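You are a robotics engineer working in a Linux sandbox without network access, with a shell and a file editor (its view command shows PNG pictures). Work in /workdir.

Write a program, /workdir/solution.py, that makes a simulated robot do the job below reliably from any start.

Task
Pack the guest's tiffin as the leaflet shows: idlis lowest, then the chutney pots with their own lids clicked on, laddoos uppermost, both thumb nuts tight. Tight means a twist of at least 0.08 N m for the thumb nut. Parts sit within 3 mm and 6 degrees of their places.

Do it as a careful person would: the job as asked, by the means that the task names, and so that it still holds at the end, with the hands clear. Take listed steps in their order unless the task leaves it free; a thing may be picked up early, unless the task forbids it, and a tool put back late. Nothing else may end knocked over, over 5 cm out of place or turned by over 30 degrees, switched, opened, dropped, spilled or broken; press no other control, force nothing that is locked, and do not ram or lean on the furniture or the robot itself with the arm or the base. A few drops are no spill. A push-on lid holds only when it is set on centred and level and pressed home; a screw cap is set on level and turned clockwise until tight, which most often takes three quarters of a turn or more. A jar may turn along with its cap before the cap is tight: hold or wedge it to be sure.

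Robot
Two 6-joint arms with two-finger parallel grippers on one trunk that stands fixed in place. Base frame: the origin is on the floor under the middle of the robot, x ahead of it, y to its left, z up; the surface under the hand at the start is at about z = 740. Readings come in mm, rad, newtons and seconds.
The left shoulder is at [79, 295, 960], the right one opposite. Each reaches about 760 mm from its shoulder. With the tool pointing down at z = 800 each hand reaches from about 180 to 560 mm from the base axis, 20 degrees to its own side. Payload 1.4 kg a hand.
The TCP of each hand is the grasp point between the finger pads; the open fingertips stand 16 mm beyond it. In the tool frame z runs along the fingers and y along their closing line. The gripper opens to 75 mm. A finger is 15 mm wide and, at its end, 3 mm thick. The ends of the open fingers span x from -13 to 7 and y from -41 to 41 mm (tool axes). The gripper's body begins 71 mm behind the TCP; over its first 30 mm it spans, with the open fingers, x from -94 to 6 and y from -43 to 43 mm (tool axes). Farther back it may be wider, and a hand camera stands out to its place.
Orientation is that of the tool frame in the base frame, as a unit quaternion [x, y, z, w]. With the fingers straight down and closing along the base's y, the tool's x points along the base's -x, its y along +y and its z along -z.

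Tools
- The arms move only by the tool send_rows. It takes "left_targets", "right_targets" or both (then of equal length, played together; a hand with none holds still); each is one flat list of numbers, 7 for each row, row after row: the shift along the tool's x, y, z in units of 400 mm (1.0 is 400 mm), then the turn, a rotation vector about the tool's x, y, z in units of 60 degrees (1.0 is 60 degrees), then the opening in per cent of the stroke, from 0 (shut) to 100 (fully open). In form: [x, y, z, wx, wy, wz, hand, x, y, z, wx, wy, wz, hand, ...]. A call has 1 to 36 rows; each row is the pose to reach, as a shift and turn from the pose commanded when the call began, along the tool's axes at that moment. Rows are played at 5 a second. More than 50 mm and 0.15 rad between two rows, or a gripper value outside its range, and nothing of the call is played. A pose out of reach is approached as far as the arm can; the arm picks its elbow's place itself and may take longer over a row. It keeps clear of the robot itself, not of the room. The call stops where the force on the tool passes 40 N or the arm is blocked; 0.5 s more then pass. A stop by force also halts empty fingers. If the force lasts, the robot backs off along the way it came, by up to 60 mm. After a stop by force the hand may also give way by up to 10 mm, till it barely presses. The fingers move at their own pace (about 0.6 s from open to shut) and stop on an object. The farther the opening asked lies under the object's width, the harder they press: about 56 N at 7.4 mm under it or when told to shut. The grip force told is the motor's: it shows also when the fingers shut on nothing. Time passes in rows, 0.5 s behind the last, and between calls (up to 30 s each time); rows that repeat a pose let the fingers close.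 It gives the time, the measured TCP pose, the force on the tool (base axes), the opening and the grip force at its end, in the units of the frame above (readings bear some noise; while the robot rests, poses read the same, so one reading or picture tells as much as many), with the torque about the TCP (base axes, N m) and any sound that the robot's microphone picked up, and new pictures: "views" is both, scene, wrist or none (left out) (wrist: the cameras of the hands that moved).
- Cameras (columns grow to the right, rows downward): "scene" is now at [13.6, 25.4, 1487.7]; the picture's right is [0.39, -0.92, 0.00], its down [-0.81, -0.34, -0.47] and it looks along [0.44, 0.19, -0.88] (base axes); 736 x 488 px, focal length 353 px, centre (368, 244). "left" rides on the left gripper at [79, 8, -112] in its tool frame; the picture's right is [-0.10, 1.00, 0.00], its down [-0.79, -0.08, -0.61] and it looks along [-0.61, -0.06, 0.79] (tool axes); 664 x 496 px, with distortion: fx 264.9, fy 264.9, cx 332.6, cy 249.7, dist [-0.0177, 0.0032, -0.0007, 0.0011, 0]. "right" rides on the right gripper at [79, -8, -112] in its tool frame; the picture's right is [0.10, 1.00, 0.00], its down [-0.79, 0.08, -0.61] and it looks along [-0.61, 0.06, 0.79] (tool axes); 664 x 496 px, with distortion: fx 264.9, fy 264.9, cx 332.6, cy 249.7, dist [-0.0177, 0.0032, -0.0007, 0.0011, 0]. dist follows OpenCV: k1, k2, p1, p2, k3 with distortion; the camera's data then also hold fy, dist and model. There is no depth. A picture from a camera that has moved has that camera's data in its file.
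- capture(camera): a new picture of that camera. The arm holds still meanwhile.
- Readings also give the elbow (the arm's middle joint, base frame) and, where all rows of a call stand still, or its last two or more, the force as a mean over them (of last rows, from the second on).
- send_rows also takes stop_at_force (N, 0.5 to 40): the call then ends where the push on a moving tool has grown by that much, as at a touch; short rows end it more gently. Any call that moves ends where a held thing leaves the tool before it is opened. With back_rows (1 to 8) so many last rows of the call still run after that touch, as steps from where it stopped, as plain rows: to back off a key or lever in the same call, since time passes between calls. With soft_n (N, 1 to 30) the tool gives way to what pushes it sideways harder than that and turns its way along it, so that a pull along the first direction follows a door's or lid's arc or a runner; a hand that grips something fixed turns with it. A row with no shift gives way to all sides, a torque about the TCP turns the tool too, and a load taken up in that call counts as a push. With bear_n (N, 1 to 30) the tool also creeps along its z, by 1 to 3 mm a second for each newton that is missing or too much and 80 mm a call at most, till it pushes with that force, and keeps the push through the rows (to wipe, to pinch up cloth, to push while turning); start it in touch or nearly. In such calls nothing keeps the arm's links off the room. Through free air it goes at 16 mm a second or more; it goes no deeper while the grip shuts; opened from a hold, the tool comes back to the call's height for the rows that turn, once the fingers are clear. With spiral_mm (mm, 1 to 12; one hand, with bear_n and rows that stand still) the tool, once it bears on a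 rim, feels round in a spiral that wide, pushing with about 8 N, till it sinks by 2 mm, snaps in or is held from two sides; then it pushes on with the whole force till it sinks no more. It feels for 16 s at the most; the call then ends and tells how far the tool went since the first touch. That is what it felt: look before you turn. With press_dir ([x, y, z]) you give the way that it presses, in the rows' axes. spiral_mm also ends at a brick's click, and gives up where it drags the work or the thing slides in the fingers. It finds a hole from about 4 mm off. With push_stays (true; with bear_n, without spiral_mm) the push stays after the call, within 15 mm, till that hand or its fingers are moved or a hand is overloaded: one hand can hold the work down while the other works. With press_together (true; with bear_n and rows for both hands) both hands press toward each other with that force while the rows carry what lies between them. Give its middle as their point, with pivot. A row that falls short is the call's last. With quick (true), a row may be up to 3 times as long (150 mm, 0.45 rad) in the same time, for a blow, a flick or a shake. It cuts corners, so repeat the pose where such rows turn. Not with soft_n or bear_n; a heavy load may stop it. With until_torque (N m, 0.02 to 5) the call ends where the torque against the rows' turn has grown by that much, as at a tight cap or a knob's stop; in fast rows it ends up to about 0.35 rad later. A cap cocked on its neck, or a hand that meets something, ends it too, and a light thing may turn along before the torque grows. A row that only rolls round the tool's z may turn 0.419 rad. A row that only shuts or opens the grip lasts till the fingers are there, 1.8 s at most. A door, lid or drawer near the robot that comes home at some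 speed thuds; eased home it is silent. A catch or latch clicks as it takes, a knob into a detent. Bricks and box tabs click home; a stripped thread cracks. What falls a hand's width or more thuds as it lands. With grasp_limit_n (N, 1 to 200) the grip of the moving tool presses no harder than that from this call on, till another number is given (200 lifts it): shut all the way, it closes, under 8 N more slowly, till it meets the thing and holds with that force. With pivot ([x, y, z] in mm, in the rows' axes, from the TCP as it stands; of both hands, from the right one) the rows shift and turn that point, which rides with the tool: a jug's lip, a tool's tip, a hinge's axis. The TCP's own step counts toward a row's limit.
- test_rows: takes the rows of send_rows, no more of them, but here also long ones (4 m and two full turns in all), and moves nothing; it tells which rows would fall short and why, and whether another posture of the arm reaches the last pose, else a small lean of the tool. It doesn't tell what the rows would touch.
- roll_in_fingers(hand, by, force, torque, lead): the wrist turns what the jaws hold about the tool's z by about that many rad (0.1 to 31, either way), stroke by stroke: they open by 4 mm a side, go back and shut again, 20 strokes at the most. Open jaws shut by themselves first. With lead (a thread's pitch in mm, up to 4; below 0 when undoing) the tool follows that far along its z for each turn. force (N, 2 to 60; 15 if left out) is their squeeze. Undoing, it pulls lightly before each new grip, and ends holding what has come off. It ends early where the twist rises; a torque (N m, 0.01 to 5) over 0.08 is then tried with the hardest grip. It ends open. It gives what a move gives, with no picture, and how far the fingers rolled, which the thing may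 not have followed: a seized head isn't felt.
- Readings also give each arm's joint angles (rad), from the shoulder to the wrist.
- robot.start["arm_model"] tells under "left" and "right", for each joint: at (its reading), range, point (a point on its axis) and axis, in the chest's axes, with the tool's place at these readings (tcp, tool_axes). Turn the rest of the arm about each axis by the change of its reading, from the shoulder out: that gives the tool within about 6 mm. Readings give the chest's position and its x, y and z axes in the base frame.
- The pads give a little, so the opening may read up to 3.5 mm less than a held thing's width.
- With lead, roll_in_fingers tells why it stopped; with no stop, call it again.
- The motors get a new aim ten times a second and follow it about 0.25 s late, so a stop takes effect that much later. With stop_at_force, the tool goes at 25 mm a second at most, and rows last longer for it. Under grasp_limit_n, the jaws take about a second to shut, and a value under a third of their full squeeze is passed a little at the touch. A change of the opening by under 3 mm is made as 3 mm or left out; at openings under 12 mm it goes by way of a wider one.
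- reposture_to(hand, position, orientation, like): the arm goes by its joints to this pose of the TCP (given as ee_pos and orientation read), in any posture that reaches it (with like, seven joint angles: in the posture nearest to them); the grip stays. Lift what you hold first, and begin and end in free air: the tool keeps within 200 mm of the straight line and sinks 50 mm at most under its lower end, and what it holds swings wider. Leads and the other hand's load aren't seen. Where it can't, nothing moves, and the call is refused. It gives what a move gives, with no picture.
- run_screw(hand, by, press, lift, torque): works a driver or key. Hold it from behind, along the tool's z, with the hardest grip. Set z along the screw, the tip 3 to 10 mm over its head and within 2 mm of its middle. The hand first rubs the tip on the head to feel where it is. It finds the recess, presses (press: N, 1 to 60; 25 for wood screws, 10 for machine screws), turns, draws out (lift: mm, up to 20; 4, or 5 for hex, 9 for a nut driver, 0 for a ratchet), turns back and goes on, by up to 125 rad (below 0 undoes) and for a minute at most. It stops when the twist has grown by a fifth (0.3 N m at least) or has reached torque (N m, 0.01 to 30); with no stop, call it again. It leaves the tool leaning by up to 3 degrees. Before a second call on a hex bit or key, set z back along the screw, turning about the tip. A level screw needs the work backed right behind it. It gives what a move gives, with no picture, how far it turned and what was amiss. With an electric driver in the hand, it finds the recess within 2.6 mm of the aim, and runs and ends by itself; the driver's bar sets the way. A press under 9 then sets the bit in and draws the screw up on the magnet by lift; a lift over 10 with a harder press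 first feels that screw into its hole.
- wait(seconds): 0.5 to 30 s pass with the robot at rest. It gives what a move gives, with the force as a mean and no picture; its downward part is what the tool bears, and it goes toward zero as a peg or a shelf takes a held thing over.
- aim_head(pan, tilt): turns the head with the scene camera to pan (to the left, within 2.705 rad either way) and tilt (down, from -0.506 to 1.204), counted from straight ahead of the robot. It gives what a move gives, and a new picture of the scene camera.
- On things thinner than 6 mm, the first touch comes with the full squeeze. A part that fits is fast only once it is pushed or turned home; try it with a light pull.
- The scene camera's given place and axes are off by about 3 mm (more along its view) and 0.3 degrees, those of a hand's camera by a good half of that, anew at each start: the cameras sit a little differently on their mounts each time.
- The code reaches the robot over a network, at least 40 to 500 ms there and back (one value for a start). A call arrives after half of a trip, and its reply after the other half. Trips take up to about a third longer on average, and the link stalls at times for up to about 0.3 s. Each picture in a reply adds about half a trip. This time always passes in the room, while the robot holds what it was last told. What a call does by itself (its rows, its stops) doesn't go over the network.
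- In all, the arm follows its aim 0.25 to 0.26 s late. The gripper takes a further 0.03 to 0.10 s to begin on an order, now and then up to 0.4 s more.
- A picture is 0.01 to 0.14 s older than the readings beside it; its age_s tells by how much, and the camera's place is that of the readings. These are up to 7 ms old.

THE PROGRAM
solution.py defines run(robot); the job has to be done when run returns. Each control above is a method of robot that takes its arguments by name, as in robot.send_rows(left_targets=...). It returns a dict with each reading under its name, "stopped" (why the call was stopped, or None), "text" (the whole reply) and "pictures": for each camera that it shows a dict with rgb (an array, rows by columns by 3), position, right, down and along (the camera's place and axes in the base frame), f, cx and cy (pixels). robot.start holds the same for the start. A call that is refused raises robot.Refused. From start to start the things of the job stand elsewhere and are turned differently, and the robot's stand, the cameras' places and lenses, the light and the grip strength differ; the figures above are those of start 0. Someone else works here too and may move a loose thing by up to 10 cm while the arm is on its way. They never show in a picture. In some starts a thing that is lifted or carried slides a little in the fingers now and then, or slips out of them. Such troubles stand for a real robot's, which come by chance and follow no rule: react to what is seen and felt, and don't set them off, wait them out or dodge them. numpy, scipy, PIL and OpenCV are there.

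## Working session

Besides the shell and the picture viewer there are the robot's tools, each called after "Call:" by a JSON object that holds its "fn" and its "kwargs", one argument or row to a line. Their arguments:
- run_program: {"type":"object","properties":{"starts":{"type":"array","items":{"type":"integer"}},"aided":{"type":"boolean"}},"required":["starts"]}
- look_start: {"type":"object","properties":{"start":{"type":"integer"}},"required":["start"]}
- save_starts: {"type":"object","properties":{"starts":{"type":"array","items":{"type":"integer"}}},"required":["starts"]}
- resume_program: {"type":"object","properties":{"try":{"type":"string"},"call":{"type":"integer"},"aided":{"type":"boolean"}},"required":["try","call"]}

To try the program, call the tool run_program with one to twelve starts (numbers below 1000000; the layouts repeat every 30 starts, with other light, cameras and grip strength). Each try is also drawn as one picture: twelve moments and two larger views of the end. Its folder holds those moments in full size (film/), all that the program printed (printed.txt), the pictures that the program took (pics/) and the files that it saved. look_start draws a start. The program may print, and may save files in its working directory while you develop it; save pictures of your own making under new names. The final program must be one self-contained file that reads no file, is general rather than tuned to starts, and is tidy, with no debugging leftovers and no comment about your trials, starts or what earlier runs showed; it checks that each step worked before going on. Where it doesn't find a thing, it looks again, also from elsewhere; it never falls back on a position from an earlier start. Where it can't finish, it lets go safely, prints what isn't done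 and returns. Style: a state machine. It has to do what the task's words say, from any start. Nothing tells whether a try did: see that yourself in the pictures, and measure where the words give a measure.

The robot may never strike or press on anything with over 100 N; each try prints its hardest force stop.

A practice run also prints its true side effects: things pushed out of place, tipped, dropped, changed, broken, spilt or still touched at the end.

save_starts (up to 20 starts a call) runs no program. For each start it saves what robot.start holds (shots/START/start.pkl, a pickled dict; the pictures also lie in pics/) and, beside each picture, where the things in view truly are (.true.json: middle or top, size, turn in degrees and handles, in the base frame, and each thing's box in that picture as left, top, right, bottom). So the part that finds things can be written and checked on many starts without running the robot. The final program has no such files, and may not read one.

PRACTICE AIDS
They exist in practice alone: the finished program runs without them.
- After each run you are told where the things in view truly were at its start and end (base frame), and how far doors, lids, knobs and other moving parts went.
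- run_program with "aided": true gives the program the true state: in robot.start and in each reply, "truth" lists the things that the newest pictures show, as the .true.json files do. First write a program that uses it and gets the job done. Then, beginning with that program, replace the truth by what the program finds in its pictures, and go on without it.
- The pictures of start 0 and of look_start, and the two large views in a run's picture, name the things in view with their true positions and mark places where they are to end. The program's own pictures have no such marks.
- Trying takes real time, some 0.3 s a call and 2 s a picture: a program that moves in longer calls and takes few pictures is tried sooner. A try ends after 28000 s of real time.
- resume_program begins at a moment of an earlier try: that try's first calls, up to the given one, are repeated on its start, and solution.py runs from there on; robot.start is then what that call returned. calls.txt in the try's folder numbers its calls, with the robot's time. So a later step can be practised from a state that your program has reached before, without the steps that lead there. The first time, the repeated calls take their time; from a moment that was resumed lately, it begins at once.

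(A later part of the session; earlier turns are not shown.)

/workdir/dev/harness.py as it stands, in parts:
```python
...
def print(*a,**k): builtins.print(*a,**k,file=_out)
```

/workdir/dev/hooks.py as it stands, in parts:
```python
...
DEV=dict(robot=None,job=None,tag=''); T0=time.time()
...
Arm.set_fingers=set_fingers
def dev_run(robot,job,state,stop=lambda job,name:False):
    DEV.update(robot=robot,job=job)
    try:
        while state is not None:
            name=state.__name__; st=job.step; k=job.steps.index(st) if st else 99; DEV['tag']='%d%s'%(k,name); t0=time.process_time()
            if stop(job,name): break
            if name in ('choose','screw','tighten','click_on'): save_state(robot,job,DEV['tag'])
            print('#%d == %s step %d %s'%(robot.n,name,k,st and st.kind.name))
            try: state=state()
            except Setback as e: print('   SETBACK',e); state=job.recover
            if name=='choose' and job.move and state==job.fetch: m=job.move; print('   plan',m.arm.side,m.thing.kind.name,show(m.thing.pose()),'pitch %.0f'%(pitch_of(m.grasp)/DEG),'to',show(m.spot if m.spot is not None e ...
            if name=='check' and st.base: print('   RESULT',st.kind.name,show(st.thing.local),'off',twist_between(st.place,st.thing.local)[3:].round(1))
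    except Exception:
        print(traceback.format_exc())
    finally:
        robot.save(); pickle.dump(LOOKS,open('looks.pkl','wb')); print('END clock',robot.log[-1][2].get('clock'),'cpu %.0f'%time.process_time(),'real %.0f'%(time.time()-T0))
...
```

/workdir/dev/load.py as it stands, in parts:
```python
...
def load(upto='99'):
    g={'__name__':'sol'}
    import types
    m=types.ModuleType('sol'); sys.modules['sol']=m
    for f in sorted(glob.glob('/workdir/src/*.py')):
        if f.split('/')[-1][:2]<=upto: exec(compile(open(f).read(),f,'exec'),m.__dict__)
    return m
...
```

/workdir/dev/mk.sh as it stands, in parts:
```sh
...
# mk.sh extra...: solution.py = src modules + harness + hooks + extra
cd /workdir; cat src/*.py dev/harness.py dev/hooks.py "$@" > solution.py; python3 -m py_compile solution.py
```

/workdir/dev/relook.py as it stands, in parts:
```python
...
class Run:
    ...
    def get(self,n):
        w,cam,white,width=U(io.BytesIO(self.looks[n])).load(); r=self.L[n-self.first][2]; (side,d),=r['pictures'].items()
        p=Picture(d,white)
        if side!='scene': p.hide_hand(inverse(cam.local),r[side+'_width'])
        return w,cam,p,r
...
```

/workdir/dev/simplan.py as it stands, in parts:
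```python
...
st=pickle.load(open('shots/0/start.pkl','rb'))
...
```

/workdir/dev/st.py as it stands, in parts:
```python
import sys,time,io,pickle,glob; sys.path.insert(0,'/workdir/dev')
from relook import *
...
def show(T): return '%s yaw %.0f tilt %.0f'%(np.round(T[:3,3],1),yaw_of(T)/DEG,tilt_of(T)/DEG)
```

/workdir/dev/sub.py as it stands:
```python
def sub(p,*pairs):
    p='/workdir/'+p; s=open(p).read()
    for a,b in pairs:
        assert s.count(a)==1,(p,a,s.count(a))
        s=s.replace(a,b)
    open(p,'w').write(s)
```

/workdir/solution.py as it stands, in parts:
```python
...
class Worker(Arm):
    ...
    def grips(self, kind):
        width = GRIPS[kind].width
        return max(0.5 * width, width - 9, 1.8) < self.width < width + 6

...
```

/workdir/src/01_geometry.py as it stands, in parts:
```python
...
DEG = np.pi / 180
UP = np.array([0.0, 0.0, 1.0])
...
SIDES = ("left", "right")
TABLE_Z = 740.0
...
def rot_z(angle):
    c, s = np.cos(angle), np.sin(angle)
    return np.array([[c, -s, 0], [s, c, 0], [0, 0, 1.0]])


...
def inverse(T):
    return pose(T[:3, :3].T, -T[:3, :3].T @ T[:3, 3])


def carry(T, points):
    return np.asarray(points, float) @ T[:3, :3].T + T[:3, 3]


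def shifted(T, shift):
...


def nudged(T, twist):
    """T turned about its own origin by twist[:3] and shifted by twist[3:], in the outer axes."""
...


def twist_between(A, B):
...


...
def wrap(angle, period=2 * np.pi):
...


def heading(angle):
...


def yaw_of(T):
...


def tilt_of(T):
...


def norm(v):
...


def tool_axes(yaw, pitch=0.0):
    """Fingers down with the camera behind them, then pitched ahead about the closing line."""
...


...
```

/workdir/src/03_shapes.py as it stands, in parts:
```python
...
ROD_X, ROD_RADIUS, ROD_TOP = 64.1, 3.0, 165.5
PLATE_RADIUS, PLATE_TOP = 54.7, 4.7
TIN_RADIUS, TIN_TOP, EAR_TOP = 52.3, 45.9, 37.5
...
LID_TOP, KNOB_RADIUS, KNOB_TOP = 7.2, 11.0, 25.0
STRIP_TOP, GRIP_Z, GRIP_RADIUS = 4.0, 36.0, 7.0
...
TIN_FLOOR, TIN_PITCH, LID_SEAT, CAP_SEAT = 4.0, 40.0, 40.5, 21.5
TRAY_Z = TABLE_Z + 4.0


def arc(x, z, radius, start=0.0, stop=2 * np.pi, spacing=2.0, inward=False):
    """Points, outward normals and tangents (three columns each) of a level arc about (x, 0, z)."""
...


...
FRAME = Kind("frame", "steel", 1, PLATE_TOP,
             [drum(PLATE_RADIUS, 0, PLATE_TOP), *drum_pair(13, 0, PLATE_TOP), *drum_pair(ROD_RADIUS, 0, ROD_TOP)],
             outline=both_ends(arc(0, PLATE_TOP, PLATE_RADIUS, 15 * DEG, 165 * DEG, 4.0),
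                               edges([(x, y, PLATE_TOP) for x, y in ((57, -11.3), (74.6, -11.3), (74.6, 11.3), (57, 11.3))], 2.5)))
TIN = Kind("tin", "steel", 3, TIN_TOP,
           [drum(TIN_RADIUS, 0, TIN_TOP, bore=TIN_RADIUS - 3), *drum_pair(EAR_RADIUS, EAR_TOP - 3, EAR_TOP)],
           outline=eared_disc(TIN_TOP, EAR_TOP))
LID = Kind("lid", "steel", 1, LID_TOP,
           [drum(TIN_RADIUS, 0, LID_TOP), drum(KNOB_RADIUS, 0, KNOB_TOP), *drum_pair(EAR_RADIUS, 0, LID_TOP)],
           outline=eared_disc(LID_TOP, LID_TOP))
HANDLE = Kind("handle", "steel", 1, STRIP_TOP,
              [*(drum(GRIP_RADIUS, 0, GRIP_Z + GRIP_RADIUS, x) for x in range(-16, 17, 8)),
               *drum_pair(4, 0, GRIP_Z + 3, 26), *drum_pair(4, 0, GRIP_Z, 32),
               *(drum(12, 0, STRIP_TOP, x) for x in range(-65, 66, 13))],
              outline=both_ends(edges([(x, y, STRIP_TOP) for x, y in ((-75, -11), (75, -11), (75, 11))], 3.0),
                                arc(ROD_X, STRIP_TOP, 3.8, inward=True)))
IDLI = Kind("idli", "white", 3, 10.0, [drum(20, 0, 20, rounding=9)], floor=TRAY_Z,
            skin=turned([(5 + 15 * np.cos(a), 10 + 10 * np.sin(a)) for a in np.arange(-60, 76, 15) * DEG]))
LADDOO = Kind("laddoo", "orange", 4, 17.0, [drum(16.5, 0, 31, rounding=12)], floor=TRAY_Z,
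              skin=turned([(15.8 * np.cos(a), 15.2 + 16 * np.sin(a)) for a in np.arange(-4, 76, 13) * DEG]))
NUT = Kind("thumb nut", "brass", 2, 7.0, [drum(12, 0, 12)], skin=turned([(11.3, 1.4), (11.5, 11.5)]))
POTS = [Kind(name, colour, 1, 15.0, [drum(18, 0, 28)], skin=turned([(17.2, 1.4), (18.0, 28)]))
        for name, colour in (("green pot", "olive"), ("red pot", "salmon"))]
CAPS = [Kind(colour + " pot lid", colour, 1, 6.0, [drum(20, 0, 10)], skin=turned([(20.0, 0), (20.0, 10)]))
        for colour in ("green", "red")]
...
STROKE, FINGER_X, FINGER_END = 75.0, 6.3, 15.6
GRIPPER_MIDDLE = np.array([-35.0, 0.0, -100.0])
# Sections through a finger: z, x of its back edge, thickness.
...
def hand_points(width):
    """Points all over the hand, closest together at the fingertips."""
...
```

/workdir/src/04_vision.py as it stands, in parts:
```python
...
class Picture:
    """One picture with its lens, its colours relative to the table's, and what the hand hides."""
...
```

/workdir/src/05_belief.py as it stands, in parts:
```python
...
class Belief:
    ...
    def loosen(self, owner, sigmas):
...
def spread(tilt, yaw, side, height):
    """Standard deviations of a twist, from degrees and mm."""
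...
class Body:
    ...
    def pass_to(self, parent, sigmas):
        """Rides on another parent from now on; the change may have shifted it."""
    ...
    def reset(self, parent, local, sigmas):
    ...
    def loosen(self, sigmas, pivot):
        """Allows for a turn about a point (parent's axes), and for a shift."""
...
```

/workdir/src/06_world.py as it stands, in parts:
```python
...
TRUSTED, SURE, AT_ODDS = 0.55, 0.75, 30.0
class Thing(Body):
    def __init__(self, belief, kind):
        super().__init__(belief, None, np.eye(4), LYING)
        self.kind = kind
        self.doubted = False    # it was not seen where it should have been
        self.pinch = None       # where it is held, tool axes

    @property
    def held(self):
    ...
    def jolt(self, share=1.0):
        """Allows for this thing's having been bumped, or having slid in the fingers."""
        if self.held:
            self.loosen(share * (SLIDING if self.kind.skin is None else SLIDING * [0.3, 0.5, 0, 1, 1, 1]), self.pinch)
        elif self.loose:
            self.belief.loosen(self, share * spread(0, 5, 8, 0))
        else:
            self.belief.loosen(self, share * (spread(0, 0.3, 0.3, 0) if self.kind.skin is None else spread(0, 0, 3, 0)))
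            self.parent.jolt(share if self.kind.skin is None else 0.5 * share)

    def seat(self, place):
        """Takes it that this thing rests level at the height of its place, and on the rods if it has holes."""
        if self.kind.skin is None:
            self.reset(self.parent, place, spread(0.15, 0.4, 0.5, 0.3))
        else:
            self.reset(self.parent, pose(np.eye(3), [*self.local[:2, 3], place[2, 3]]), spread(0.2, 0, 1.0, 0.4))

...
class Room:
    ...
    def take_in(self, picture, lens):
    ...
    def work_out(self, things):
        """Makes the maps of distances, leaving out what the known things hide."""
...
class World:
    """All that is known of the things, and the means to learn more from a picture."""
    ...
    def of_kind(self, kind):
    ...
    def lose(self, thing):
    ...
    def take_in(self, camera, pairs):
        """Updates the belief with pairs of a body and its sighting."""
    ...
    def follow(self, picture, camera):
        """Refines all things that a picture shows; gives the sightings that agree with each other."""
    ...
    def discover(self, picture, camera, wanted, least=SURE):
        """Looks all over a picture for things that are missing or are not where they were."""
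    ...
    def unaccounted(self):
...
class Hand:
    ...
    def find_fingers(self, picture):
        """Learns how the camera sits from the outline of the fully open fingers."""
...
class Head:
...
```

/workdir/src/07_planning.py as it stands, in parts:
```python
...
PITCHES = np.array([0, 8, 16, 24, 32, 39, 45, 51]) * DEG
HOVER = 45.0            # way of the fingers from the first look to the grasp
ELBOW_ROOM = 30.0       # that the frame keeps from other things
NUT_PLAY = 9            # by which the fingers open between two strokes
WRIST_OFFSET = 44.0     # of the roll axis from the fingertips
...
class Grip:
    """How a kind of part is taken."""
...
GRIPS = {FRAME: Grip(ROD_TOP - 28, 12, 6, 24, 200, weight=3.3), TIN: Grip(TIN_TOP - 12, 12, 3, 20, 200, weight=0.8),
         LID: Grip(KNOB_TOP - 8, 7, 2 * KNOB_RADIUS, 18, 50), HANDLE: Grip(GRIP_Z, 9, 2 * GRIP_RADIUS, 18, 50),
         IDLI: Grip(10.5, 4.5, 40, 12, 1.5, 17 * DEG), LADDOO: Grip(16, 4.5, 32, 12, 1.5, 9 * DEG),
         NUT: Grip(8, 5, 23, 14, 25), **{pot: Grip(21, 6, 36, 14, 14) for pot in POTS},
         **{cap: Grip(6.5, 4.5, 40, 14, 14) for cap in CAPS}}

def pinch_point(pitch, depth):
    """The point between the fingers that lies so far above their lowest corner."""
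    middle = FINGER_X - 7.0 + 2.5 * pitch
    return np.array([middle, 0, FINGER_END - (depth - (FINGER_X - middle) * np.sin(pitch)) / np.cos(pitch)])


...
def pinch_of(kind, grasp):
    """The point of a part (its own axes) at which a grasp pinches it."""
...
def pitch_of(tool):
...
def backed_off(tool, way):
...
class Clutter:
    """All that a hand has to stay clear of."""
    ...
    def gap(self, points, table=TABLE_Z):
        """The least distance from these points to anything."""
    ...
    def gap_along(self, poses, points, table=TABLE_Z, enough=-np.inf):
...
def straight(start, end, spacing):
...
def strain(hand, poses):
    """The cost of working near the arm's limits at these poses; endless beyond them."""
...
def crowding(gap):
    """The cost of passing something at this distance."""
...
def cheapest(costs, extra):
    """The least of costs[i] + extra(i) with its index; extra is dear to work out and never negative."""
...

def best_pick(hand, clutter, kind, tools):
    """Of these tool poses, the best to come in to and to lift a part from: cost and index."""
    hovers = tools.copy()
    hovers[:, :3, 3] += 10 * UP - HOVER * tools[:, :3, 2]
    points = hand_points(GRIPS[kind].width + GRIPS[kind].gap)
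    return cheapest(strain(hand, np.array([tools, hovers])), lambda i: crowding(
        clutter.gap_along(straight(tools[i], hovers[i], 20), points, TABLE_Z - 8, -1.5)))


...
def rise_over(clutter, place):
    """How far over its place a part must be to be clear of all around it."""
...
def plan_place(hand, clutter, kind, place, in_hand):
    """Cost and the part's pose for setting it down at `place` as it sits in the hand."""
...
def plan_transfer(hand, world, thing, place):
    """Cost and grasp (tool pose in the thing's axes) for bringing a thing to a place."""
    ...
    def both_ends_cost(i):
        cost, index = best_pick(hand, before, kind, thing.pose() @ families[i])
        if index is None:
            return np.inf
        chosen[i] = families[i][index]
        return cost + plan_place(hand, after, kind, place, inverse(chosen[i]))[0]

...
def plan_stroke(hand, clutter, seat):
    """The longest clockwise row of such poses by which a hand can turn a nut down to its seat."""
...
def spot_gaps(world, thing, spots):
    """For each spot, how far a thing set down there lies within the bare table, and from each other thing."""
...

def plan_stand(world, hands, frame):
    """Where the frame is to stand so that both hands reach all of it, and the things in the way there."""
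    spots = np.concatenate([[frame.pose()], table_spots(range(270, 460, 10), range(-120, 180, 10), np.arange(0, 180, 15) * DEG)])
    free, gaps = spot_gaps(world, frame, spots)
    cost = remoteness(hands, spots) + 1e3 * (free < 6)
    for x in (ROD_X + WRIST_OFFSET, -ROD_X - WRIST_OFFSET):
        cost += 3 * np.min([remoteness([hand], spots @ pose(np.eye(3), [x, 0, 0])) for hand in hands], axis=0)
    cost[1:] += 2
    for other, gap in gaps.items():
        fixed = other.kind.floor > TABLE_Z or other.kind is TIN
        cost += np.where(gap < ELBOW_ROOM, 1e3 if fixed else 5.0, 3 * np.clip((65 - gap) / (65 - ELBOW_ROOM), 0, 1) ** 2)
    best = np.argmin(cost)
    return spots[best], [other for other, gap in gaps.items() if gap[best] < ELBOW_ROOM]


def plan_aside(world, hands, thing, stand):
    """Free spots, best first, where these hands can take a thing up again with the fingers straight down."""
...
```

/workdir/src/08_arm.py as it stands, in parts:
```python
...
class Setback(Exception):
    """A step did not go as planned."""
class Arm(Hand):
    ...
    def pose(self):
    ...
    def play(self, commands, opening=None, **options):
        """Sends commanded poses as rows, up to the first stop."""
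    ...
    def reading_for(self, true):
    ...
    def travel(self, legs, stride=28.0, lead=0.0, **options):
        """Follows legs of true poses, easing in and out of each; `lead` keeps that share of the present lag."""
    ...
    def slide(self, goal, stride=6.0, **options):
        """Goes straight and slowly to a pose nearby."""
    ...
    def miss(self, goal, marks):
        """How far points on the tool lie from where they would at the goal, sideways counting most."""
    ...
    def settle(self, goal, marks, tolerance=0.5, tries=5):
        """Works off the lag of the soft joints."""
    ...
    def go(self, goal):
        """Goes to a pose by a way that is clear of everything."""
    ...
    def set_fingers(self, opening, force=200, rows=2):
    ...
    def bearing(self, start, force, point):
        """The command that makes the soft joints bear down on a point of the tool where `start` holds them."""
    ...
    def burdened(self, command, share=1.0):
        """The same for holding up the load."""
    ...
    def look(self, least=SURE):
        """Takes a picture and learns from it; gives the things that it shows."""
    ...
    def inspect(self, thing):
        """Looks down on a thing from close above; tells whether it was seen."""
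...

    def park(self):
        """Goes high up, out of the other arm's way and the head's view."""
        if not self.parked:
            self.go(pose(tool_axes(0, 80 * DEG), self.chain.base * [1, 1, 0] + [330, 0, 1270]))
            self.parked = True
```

```bash
cd /workdir; export OMP_NUM_THREADS=1; cat > src/09_skills.py <<'E'
# ------------------------------------------------------------------ handling

FINGERTIPS = np.array([[0, 20, 10.0], [0, -20, 10.0]])
# Height of the underside of a part's holes above its foot.
HOLES_AT = {TIN: EAR_TOP - 3, LID: LID_TOP - 3, HANDLE: 0.0}
TIGHT = 0.15    # N m


def marks_of(kind):
    """Two points of a part that tell how well it lies."""
    x = ROD_X if kind.skin is None else 0.0
    return np.array([[x, 0, HOLES_AT.get(kind, 0.0)], [-x, 0, HOLES_AT.get(kind, 0.0)]])


class Worker(Arm):
    """What one hand can do with the parts.  Goals are functions, as every picture moves them a little."""

    def sight(self, thing):
        """Makes sure that a thing is still where the hand is heading."""
        before = thing.pose()
        if thing not in self.look() and thing.loose:
            raise Setback("the %s is not to be seen" % thing.kind.name)
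        moved = twist_between(before, thing.pose())
        if norm(moved[3:]) > 10 or (thing.kind.skin is None and norm(moved[:3]) > 10 * DEG):
            raise Setback("the %s has moved" % thing.kind.name)

    def grips(self, kind):
        width = GRIPS[kind].width
        return max(0.5 * width, width - 9, 1.8) < self.width < min(width + 6, self.opening + width + 6)

    def load_marks(self):
        return carry(self.load.local, marks_of(self.load.kind))

    def pick(self, thing, grasp):
        kind, grip = thing.kind, GRIPS[thing.kind]

        def goal(back):
            return backed_off(thing.pose() @ grasp, back)

        self.set_fingers(grip.width + (grip.gap if thing.loose else SNUG), rows=1)
        self.go(hover_over(thing.pose() @ grasp, thing.loose))
        self.sight(thing)
        near = kind.height - grip.height + grip.depth + 4
        above = goal(near) if thing.loose else shifted(goal(0), near * UP)
        self.slide(above, 10)
        self.sight(thing)
        self.settle(goal(near) if thing.loose else above, FINGERTIPS, 2.0)
        self.slide(goal(0))
        if self.settle(goal(0), FINGERTIPS, 0.9) > 3:
            raise Setback("the fingers do not get down to the %s" % kind.name)
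        self.set_fingers(0, grip.force, 3)
        if not self.grips(kind):
            raise Setback("the fingers missed the %s" % kind.name)
        in_hand = inverse(self.pose()) @ thing.pose()
        thing.pinch = carry(in_hand, pinch_of(kind, grasp)) * [1, 0, 1]
        self.load = thing
        thing.reset(self.tool, shifted(in_hand, thing.pinch - carry(in_hand, pinch_of(kind, grasp))), np.zeros(6))
        thing.loosen(spread(2.5, 4.0, 1.0, 1.2) if kind.skin is None else spread(0.8, 0, 0.8, 1.0), thing.pinch)
        self.play([self.burdened(self.command, share) for share in (0.5, 1.0)])
        self.slide(shifted(self.pose(), 14 * UP))
        self.watch()

    def watch(self, sliding=1.0):
        """Measures how the load sits in the fingers; tells whether it was seen."""
        thing = self.load
        if not self.grips(thing.kind):
            raise Setback("the %s has slipped out" % thing.kind.name)
        thing.jolt(0.2 * sliding)
        for frame in self.world.of_kind(FRAME):
            frame.jolt(0.04)
        return thing in self.look()

    def bring_over(self, target):
        """Carries the load over the pose target(); gives the tool's pose for each height above that."""
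        thing, clutter = self.load, Clutter(self.world)
        placed = plan_place(self, clutter, thing.kind, target(), thing.local)[1]
        if placed is None:
            raise Setback("the %s cannot be put in as it is held" % thing.kind.name)
        variant, planned = inverse(target()) @ placed, target()

        def goal(height):
            return shifted(target() @ variant @ inverse(thing.local), height * UP)

        self.go(goal(rise_over(clutter, planned)))
        self.watch(2.0)
        if norm(target()[:3, 3] - planned[:3, 3]) > 10:
            return self.bring_over(target)
        return goal

    def line_up(self, goal, height, tolerance):
        """Brings the load exactly over its place."""
        self.slide(goal(height + 1), 10)
        for _ in range(3):
            self.watch(0.4)
            if self.miss(goal(height), self.load_marks()) < 1.3 * tolerance:
                return
            self.settle(goal(height), self.load_marks(), tolerance, 3)

    def height_over(self, target):
        """How far the highest mark of the load still is above its place."""
        marks = marks_of(self.load.kind)
        return (carry(self.load.pose(), marks) - carry(target(), marks))[:, 2].max()

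    def let_go(self, base, wider):
        """Opens the fingers and rises clear."""
        self.play([self.burdened(self.command, share) for share in (-0.5, -1.0)])
        thing, self.load = self.load, None
        grip = GRIPS[thing.kind]
        self.set_fingers(max(self.width, grip.width) + wider, rows=3)
        thing.put_on(base)
        self.slide(shifted(self.pose(), (thing.kind.height - grip.height + grip.depth + 12) * UP))

    def set_down(self, base, target):
        """Puts the load on the table or into a tin."""
        goal = self.bring_over(target)
        for height in (12.0,) if base is None else (base.kind.height + 2, 6.0):
            self.line_up(goal, height, 0.8 if base else 2.5)
        self.slide(goal(0))
        self.settle(goal(-0.3), self.load_marks(), 0.8 if base else 2.0, 3)
        self.let_go(base, 5 if base else 12)

    def thread(self, frame, target):
        """Lowers the load with its holes over the rods."""
        thing = self.load
        goal = self.bring_over(target)
        entry = carry(frame.pose(), ROD_TOP * UP)[2] - carry(target(), marks_of(thing.kind))[:, 2].mean()
        within = entry - 12
        for attempt in range(6):
            if attempt and thing.doubted:
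                self.measure_aside(goal(entry + 25))
            self.line_up(goal, entry + 4, 0.5)
            self.slide(goal(within), 2.5)
            self.watch()
            if self.height_over(target) < entry - 5:
                break
        else:
            raise Setback("the %s does not go onto the rods" % thing.kind.name)
        for height in np.linspace(within, 4, 2 + int(within / 60))[1:] if within > 10 else []:
            self.slide(goal(height), 8)
            self.watch()
        self.slide(goal(-2), 3)
        self.watch()
        self.let_go(frame, 10)

    def measure_aside(self, over):
        """Holds the load over the bare table for a moment, where steel shows well."""
        self.slide(over, 10)
        aside = plan_backdrop(self, self.world, over)
        if aside is not None:
            self.go(aside)
            self.watch(3.0)
            self.go(over)

    def snap_on(self, pot, target):
        """Sets a lid on its pot and presses it home."""
        goal = self.bring_over(target)
        for height in (30, 10):
            self.line_up(goal, height, 0.6)
        self.slide(goal(-1), 2)
        self.settle(goal(0), self.load_marks(), 0.8, 2)
        self.set_fingers(0, 28)
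        start, foot = self.command, self.load_marks()[0]
        for low, high in itertools.pairwise((0, 13, 18, 23, 28, 33)):
            reply = self.play([self.bearing(start, force, foot) for force in [*np.linspace(low, high, 7)[1:], high]])
            if "snap" in reply["text"] or reply["stopped"]:
                break
        if not reply["stopped"]:
            self.play([self.bearing(start, force, foot) for force in np.linspace(high, 0, 7)])
        if "snap" not in reply["text"]:
            self.slide(goal(35))
            raise Setback("the %s does not click on" % self.load.kind.name)
        self.let_go(pot, 5)

    def start_nut(self, frame, target):
        """Sets a nut on the end of its rod, where it sinks to the first turn of the thread."""
        goal = self.bring_over(target)
        for _ in range(4):
            self.line_up(goal, NUT_SINKS + 4, 0.5)
            self.slide(goal(-2), 2)
            for radius in (0, 2, 3.5):
                if radius:
                    self.play([shifted(self.command, radius * heading(a * DEG) - UP) for a in range(0, 361, 30)]
                              + [shifted(self.command, -UP)])
                self.watch()
                if self.height_over(target) < NUT_SINKS / 2:
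                    self.settle(goal(-0.5), self.load_marks(), 0.8, 2)
                    return self.let_go(frame, NUT_PLAY)
        raise Setback("the nut does not go onto its rod")

    def screw(self, nut, seat, stroke):
        """Turns a nut, stroke by stroke, until the twist rises at its seat (a height on the frame)."""
        def poses():
            return [shifted(tool, nut.pose()[:3, 3]) for tool in stroke]

        opening, advance = GRIPS[NUT].width + NUT_PLAY, LEAD * (len(stroke) - 1) / 36
        self.set_fingers(opening, rows=1)
        self.go(shifted(poses()[0], 45 * UP))
        self.look()
        self.slide(shifted(poses()[0], 14 * UP), 10)
        self.settle(shifted(poses()[0], 14 * UP), FINGERTIPS, 1.5, 3)
        self.slide(poses()[0])
        for _ in range(int((nut.local[2, 3] - seat + 3) / advance) + 2):
            self.look()
            self.settle(poses()[0], FINGERTIPS, 1.2, 2)
            self.set_fingers(0, GRIPS[NUT].force)
            if not self.grips(NUT):
                raise Setback("the fingers missed the nut")
            start = yaw_of(self.pose())
            stopped = self.travel([poses()], 40, until_torque=TIGHT)["stopped"]
            turned = wrap(start - yaw_of(self.pose()) - 2.8) + 2.8
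            self.set_fingers(opening)
            nut.local = shifted(nut.local, -LEAD * turned / (2 * np.pi) * UP)
            nut.belief.loosen(nut, spread(0, 0, 0, 0.1))
            nut.parent.jolt(0.3)
            if stopped and nut.local[2, 3] < seat + 2:
                return self.slide(shifted(self.pose(), 35 * UP))
            reached = min(int(turned / (10 * DEG) + 0.5), len(stroke) - 1)
            self.travel([[self.pose(), *poses()[reached::-1]]], 40)
        raise Setback("the nut does not get tight")

    def drag(self, thing, tool, shift):
        """Draws a flat thing over the table with the shut fingertips."""
        def goal(height):
            return shifted(thing.pose() @ tool, height * UP)

        self.set_fingers(0, 10)
        self.go(goal(35))
        self.sight(thing)
        self.slide(goal(5))
        self.settle(goal(5), [SHUT_TIP], 1.5)
        self.slide(goal(0), 2)
        lag, start = twist_between(self.reading_for(goal(0)), self.command), goal(0)
        shares = np.r_[0, 0, 0, np.linspace(0, 1, 20), 1, 1]
        forces = np.r_[2, 4, np.full(22, 6), 0]
        self.play([self.bearing(nudged(self.reading_for(shifted(start, share * shift)), lag), force, SHUT_TIP)
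                   for share, force in zip(shares, forces)])
        thing.local = shifted(thing.local, shift)
        thing.jolt(2.0)
        self.slide(shifted(self.pose(), 40 * UP))
        self.look()


E
cat > src/10_job.py <<'E'
# ------------------------------------------------------------------ the job

IDLI_RING, POT_RING, LADDOO_RING = 26.0, 23.0, 26.5
NUT_SEAT = PLATE_TOP + 2 * TIN_PITCH + LID_SEAT + KNOB_TOP + STRIP_TOP
PATIENCE = 8    # setbacks that one step may take


@dataclass(eq=False)
class Step:
    """One picture of the leaflet: a part goes to `place`, in the axes of the part that `base` brought."""
    kind: Kind
    base: "Step" = None
    place: np.ndarray = None
    thing: Thing = None
    done: bool = False
    setbacks: int = 0

    def target(self):
        return self.place if self.base is None else self.base.thing.pose() @ self.place

    def errors(self):
        """How far the part lies beside and above its place, and how far it leans."""
        off = self.thing.local[:3, 3] - self.place[:3, 3]
        return norm(off[:2]), off[2], tilt_of(self.thing.local)


def leaflet():
    steps = [frame := Step(FRAME)]

    def add(kind, base, z, radius=0.0, degrees=0):
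        steps.append(Step(kind, base, pose(np.eye(3), radius * heading(degrees * DEG) + z * UP)))
        return steps[-1]

    tin = add(TIN, frame, PLATE_TOP)
    for degrees in (210, 330, 90):
        add(IDLI, tin, TIN_FLOOR, IDLI_RING, degrees)
    tin = add(TIN, frame, PLATE_TOP + TIN_PITCH)
    pots = [add(kind, tin, TIN_FLOOR, POT_RING, degrees) for kind, degrees in zip(POTS, (90, 270))]
    for kind, pot in zip(CAPS, pots):
        add(kind, pot, CAP_SEAT)
    tin = add(TIN, frame, PLATE_TOP + 2 * TIN_PITCH)
    for degrees in (45, 135, 225, 315):
        add(LADDOO, tin, TIN_FLOOR, LADDOO_RING, degrees)
    add(LID, frame, PLATE_TOP + 2 * TIN_PITCH + LID_SEAT)
    add(HANDLE, frame, NUT_SEAT - STRIP_TOP)
    for degrees in (0, 180):
        add(NUT, frame, ROD_TOP - NUT_SINKS, ROD_X, degrees)
    return steps


@dataclass
class Move:
    """Bringing one thing to a step's place, or else to a spot on the table."""
    arm: Worker
    thing: Thing
    grasp: np.ndarray
    spot: np.ndarray = None


HEAD_VIEWS = ((0.55, 0.95), (-0.15, 1.0))
# x, y, yaw and pitch (degrees) from which each hand looks over its side of the table.
OVERVIEWS = {"left": ((400, 330, 0, 12), (380, 420, 25, 16), (330, 300, 75, 8), (330, 250, -80, 8), (400, 60, -35, 24)),
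             "right": ((400, -200, 10, 12), (340, -260, -70, 8), (330, -200, 95, 8), (400, -20, 35, 24), (300, -80, 20, 0))}


class Job:
    """The state machine.  Each state is a method that does its work and returns the next state.

    survey -> choose -> fetch -> put_in -> check -> choose ... -> tighten -> finish
    choose may also lead to search, to drag, or by fetch to set_aside; a setback leads to recover.
    """

    def __init__(self, robot):
        self.robot, self.world = robot, World()
        self.arms = [Worker(robot, self.world, side) for side in SIDES]
        self.head = Head(self.world)
        self.steps = leaflet()
        self.loose_nuts = [step for step in self.steps if step.kind is NUT]
        self.arm = self.move = None

    @property
    def step(self):
        return next((step for step in self.steps if not step.done), next(iter(self.loose_nuts), None))

    def run(self):
        state = self.survey
        while state is not None:
            state = self.attempt(state)

    def attempt(self, state):
        try:
            return state()
        except (Setback, self.robot.Refused) as setback:
            print("Setback:", setback)
            self.step.setbacks += 1
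            return self.recover if self.step.setbacks < PATIENCE + 3 else self.finish

    def use(self, arm):
        """Gets the other hand out of the way."""
        for self.arm in self.arms:
            if self.arm is not arm:
                self.arm.park()
        self.arm = arm
        return arm

    def look_from_head(self, least=SURE):
        self.use(None)
        for pan, tilt in HEAD_VIEWS:
            picture = self.head.picture(self.robot.aim_head(pan=pan, tilt=tilt))
            self.world.follow(picture, self.head.camera)
            self.world.discover(picture, self.head.camera, self.world.unaccounted(), least)
            yield picture

    def look_from_hand(self, arm, least=SURE):
        for x, y, yaw, pitch in OVERVIEWS[arm.side]:
            view = pose(tool_axes(yaw * DEG, pitch * DEG), [x, y, 960])
            if Clutter(self.world).gap(carry(view, arm.points())) > 10:
                self.use(arm).go(view)
                yield arm.look(least)

    def supply(self):
        """The things that could serve the present step."""
        if self.step.thing in self.world.things:
            return [self.step.thing]
        used = [step.thing for step in self.steps if step.done]
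        spare = [thing for thing in self.world.of_kind(self.step.kind) if thing not in used]
        return [thing for thing in spare if not thing.loose] or [thing for thing in spare if not thing.doubted]

    def plan(self, things, place, spot=None):
        """Picks the best hand, thing and grasp for filling a place; tells whether there is any."""
        plans = [(*plan_transfer(arm, self.world, thing, place), arm, thing) for thing in things for arm in self.arms]
        cost, grasp, arm, thing = min(plans, key=lambda plan: plan[0] + 0.5 * plan[2].parked)
        self.move = None if grasp is None else Move(arm, thing, grasp, spot)
        return self.move is not None

    def put_aside(self, thing):
        """Plans to bring a thing to a free spot, in reach of both hands if it can be."""
        for hands in (self.arms, self.arms[:1], self.arms[1:]):
            for spot in plan_aside(self.world, hands, thing, self.steps[0].place):
                if self.plan([thing], spot, spot):
                    return self.fetch
        cost, tool, spot, arm = min(((*plan_drag(arm, self.world, thing), arm) for arm in self.arms), key=lambda plan: plan[0])
        if tool is None:
            thing.failed_grasps.clear()
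            raise Setback("neither hand can take the %s" % thing.kind.name)
        self.move = Move(arm, thing, tool, spot)
        return self.drag

    # -------------------------------------------------------------- states

    def survey(self):
        """Finds the parts and the room, and calibrates both hands against them."""
        for arm in self.arms:
            arm.find_fingers(Picture(self.robot.start["pictures"][arm.side]))
        for picture in self.look_from_head():
            self.world.room.take_in(picture, self.head.camera.pose())
        self.world.room.work_out(self.world.things)
        for arm in self.arms[::-1]:
            list(self.look_from_hand(arm))
        self.world.room.work_out(self.world.things)
        return self.search if self.world.unaccounted() else self.choose

    def search(self):
        """Looks again, and from elsewhere, for what is missing."""
        for least in (SURE, TRUSTED):
            for _ in itertools.chain(self.look_from_head(least), *(self.look_from_hand(arm, least) for arm in self.arms)):
                if not self.world.unaccounted():
                    return self.choose
            if self.supply():
                return self.choose
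        raise Setback("the %s is nowhere to be seen" % self.step.kind.name)

    def choose(self):
        """Plans the next move."""
        step, self.move = self.step, None
        if step is None or step.setbacks >= PATIENCE:
            return self.finish
        if step.done:
            return self.tighten
        if not self.supply():
            return self.search
        if step.kind is FRAME:
            step.thing = self.supply()[0]
            step.place, in_the_way = plan_stand(self.world, self.arms, step.thing)
            if in_the_way:
                return self.put_aside(in_the_way[0])
            if np.allclose(step.place, step.thing.pose()):
                step.done = True
                return self.choose
        return self.fetch if self.plan(self.supply(), step.target()) else self.put_aside(self.supply()[0])

    def drag(self):
        move = self.move
        self.use(move.arm).drag(move.thing, move.grasp, move.spot[:3, 3] - move.thing.pose()[:3, 3])
        return self.choose

    def fetch(self):
        move = self.move
        move.thing.failed_grasps.append((move.arm, move.thing.pose() @ move.grasp))
        self.use(move.arm).pick(move.thing, move.grasp)
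        move.thing.failed_grasps.clear()
        return self.put_in if move.spot is None else self.set_aside

    def set_aside(self):
        self.arm.set_down(None, lambda: self.move.spot)
        self.arm.look()
        return self.choose

    def put_in(self):
        step, arm = self.step, self.arm
        base = step.base and step.base.thing
        if step.kind in HOLES_AT:
            arm.thread(base, step.target)
        elif step.kind in CAPS:
            arm.snap_on(base, step.target)
        elif step.kind is NUT:
            arm.start_nut(base, step.target)
        else:
            arm.set_down(base, step.target)
        step.thing = self.move.thing
        return self.check

    def check(self):
        """Looks whether the part rests at its place; if not, it is taken up again."""
        step, arm = self.step, self.arm
        seen = [step.thing in arm.look(), arm.inspect(step.thing)]
        if step.base is not None:
            aside, above, lean = step.errors()
            if step.kind in CAPS:
                step.base.thing.local = shifted(step.base.thing.local, (step.thing.local[:3, 3] - step.place[:3, 3]) * [1, 1, 0])
                step.thing.local = step.place
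            elif not any(seen) and step.kind is not HANDLE:
                self.world.lose(step.thing)
                raise Setback("the %s is not where it was put" % step.kind.name)
            elif any(seen) and (aside > 3 + step.setbacks or above > 3 + step.setbacks or (step.kind.skin is None and lean > 4 * DEG)):
                raise Setback("the %s does not sit right" % step.kind.name)
            step.thing.seat(step.place, step.kind in (*HOLES_AT, *CAPS, NUT))
        step.done = True
        return self.choose

    def tighten(self):
        step = self.step
        seat = step.target()[:3, 3] + (NUT_SEAT - step.place[2, 3]) * UP
        stroke, arm = max(((plan_stroke(arm, Clutter(self.world, [step.thing]), seat), arm) for arm in self.arms),
                          key=lambda plan: len(plan[0]))
        if len(stroke) < 3:
            raise Setback("neither hand has room to turn the nut")
        self.use(arm).screw(step.thing, NUT_SEAT, stroke)
        self.loose_nuts.remove(step)
        return self.choose

    def recover(self):
        """Gets the hand free, and finds out how things stand."""
        arm = self.arm
        if arm is None:
            return self.choose
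        if arm.load is not None and arm.grips(arm.load.kind):
            arm.rise()
            arm.watch(3.0)
            spots = plan_aside(self.world, [arm], arm.load, self.steps[0].place)
            self.move = Move(arm, arm.load, None, spots[self.step.setbacks % len(spots)])
            return self.set_aside
        if arm.load is not None:
            self.world.lose(arm.load)
            arm.load = None
        arm.set_fingers(arm.width + 5 if arm.opening < arm.width - 1 else arm.opening)
        arm.rise()
        arm.look()
        for tin in [step.thing for step in self.steps if step.kind is TIN and step.done][-1:]:
            if self.world.missing:
                arm.inspect(tin)
        return self.search if self.world.unaccounted() else self.choose

    def finish(self):
        """Lets go of everything, clears the hands away and tells what is not done."""
        for arm in self.arms:
            try:
                if arm.load is not None and arm.grips(arm.load.kind):
                    arm.lower_and_open()
                arm.park()
            except (Setback, self.robot.Refused) as setback:
                print("Setback:", setback)
        for step in self.steps:
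            if not step.done:
                print("Not done: putting in the", step.kind.name)
        for _ in self.loose_nuts:
            print("Not done: tightening a thumb nut")


def run(robot):
    Job(robot).run()
E
cat > /tmp/e.py <<'E'
import sys; sys.path.insert(0,'/workdir/dev')
from sub import sub
sub('src/03_shapes.py',('''TRAY_Z = TABLE_Z + 4.0
''','''NUT_SINKS, LEAD = 4.2, 1.0      # onto its rod before the thread takes, and with each turn
TRAY_Z = TABLE_Z + 4.0
'''),
('''GRIPPER_MIDDLE =''','''SHUT_TIP = np.array([1.0, 0.0, FINGER_END])
GRIPPER_MIDDLE ='''))
sub('src/06_world.py',
('''        self.pinch = None       # where it is held, tool axes
''','''        self.pinch = None       # where it is held, tool axes
        self.failed_grasps = []
'''),
('''    def seat(self, place):
        """Takes it that this thing rests level at the height of its place, and on the rods if it has holes."""
        if self.kind.skin is None:
            self.reset(self.parent, place, spread(0.15, 0.4, 0.5, 0.3))
        else:
''','''    def put_on(self, base):
        """Takes it that this thing was let go on another, or on the table, and may have settled."""
        placed = self.pose()
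        if base is None:
            return self.reset(None, pose(rot_z(yaw_of(placed)), [*placed[:2, 3], TABLE_Z]), spread(0.1, 3, 3, 0.2))
        self.pass_to(base, spread(2, 1.5, 1.5, 1.5) if self.kind.skin is None else spread(0.5, 0, 2.0, 1.0))
        if self.kind.skin is not None:
            self.local = pose(np.eye(3), self.local[:3, 3])
        elif abs(yaw_of(self.local)) > 90 * DEG:
            self.local = self.local @ pose(rot_z(np.pi), np.zeros(3))

    def seat(self, place, guided):
        """Takes it that this thing rests level at the height of its place, and right on it if it is guided."""
        if guided:
            self.reset(self.parent, place, spread(0.15, 0.4, 0.4, 0.4))
        else:
'''),
('''self.belief.loosen(self, share * (spread(0, 0.3, 0.3, 0) if self.kind.skin is None else spread(0, 0, 3, 0)))
            self.parent.jolt(share if self.kind.skin is None else 0.5 * share)''','''guided = self.parent.kind is not TIN
            self.belief.loosen(self, share * (spread(0, 0.3, 0.3, 0) if guided else spread(0, 0, 3, 0)))
            self.parent.jolt(share if guided else 0.5 * share)'''))
sub('src/07_planning.py',
('''NUT_PLAY = 9 ''','''SNUG = 6                # by which the fingers open around a thing inside a tin
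NUT_PLAY = 9 '''),
('NUT: Grip(8, 5, 23, 14, 25)','NUT: Grip(8, 5, 23, 14, 18)'),
('''def best_pick(hand, clutter, kind, tools):
    """Of these tool poses, the best to come in to and to lift a part from: cost and index."""
    hovers = tools.copy()
    hovers[:, :3, 3] += 10 * UP - HOVER * tools[:, :3, 2]
    points = hand_points(GRIPS[kind].width + GRIPS[kind].gap)
    return cheapest(strain(hand, np.array([tools, hovers])), lambda i: crowding(
        clutter.gap_along(straight(tools[i], hovers[i], 20), points, TABLE_Z - 8, -1.5)))
''','''def hover_over(tools, loose):
    """Where the fingers start their way in: along themselves, but straight down into the tiffin."""
    hovers = tools.copy()
    hovers[..., :3, 3] += 10 * UP - HOVER * (tools[..., :3, 2] if loose else -UP)
    return hovers


def best_pick(hand, clutter, thing, tools):
    """Of these tool poses, the best to come in to and to lift a thing from: cost and index."""
    grip, hovers = GRIPS[thing.kind], hover_over(tools, thing.loose)
    points, costs = hand_points(grip.width + (grip.gap if thing.loose else SNUG)), strain(hand, np.array([tools, hovers]))
    for other, failed in thing.failed_grasps:
        if other is hand:
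            costs += 6 * (np.abs(tools[:, :3] - failed[:3]) / [0.3, 0.3, 0.3, 15] < 1).all(axis=(1, 2))
    return cheapest(costs, lambda i: crowding(clutter.gap_along(straight(tools[i], hovers[i], 20), points, TABLE_Z - 8, -1.5)))
'''),
('best_pick(hand, before, kind, thing.pose() @ families[i])','best_pick(hand, before, thing, thing.pose() @ families[i])'),
('''def plan_stand(''','''def plan_drag(hand, world, thing):
    """Cost, tool pose (in the thing's axes) and new spot for drawing a flat thing toward the middle."""
    placed, clutter, best = thing.pose(), Clutter(world, [thing]), (np.inf, None, None)
    toward = np.r_[400, hand.chain.base[1] / 2] - placed[:2, 3]
    spots = np.array([shifted(placed, way * heading(np.arctan2(*toward[::-1]) + turn * DEG))
                      for way in (70, 40) for turn in (0, 25, -25, 50, -50)])
    free, gaps = spot_gaps(world, thing, spots)
    for spot in spots[np.min([free, *gaps.values()], axis=0) > 8][:1]:
        shift = spot[:3, 3] - placed[:3, 3]
        touches = carry(placed, DRAG_POINTS.get(thing.kind, np.zeros((0, 3))))
        for touch in touches[np.argsort(-touches @ shift)[:1]]:
            tools = np.array([pose(R, touch + 3 * np.sin(pitch) * UP - R @ SHUT_TIP) for yaw in np.arange(0, 360, 15) * DEG
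                              for pitch in PITCHES[2:] for R in tool_axes(yaw, pitch) @ rolls])
            ways = np.array([[shifted(tool, by) for tool in tools] for by in (0 * UP, 35 * UP, shift)])
            cost, index = cheapest(strain(hand, ways) + pitch_of(tools) / (20 * DEG), lambda i: crowding(min(
                clutter.gap_along(ways[:, i], hand_points(0), TABLE_Z - 4), Clutter(world).gap(carry(tools[i], hand_points(0)), 0) + 6)))
            if np.isfinite(cost):
                best = cost, inverse(placed) @ tools[index], spot
    return best


def plan_backdrop(hand, world, over):
    """A pose near `over` at which the hand's camera has the load against the bare table."""
    tools = np.array([shifted(over, way * heading(a * DEG)) for way in (110, 150) for a in range(0, 360, 20)])
    ends = tools @ hand.load.local @ np.array([[x, 0, 0, 1] for x in (-ROD_X, 0, ROD_X)]).T
    eyes = (tools @ hand.camera.local)[:, :, 3:]
    clutter = Clutter(world)

    def covered(i):
        rays = (ends[i] - eyes[i])[:3].T
        behind = [ends[i, :3].T + rays * share * (TABLE_Z + 15 - ends[i, 2, :, None]) / rays[:, 2:] for share in (0.3, 0.6, 1.0)]
        return 0.3 * (clutter.FAR - clutter.gap(np.vstack(behind), 0)) + crowding(clutter.gap(carry(tools[i], hand.points())) - 8)

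    cost, index = cheapest(strain(hand, tools[None]), covered)
    return tools[index] if np.isfinite(cost) else None


def plan_stand('''),
('''            tools = np.array([pose(R, touch''','''            rolls = np.array([rot_z(roll * DEG) for roll in (0, 45, -45, 90, -90)])
            tools = np.array([pose(R, touch'''),
('''def pinch_point(''','''# Where a fingertip can bear on a part to draw it along.
DRAG_POINTS = {LID: arc(0, LID_TOP, 40, spacing=10)[:, :3], HANDLE: np.array([[x, 0, STRIP_TOP] for x in (-52, 52)]),
               **{cap: arc(0, cap.height, 6)[:, :3] for cap in CAPS}}


def pinch_point('''))
sub('src/08_arm.py',
('''    def park(self):''','''    def rise(self):
        """Goes straight up until the hand and its load are clear of all around them."""
        clutter, points = Clutter(self.world), self.points()
        ways = np.array([shifted(self.pose(), height * UP) for height in range(20, 220, 20)])
        ways = ways[np.cumprod(np.isfinite(strain(self, ways[None]))) > 0]
        if len(ways):
            self.slide(next((T for T in ways[1:] if clutter.gap(carry(T, points)) > 15), ways[-1]), 10)

    def lower_and_open(self):
        """Lets the load go on whatever is under it."""
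        self.slide(shifted(self.pose(), (TABLE_Z - self.load.pose()[2, 3]) * UP), stop_at_force=8)
        self.load = None
        self.set_fingers(self.width + 10, rows=3)
        self.rise()

    def park(self):'''))
sub('src/09_skills.py',('< self.width < min(width + 6, self.opening + width + 6)','< self.width < width + 6'))
sub('dev/hooks.py',
("if name in ('choose','screw','tighten','click_on')","if name in ('choose',)"),
('''            try: state=state()
            except Setback as e: print('   SETBACK',e); state=job.recover
''','''            if name=='check' and st.base: DEV['errs']=st.errors
            state=job.attempt(state)
'''),
("if name=='choose' and job.move and state==job.fetch:","if name=='choose' and job.move and state in (job.fetch,job.drag):"),
('''            if name=='check' and st.base: print('   RESULT',st.kind.name,show(st.thing.local),'off',twist_between(st.place,st.thing.local)[3:].round(1))
''',''),
('''def dev_run(''','''_errors=Step.errors
def errors(self):
    print('   RESULT',self.kind.name,show(self.thing.local),'off',twist_between(self.place,self.thing.local)[3:].round(1)); return _errors(self)
Step.errors=errors
def dev_run('''),
("            if name=='check' and st.base: DEV['errs']=st.errors\n",""))
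E
python3 /tmp/e.py; dev/mk.sh
```

```text
(no output)
```

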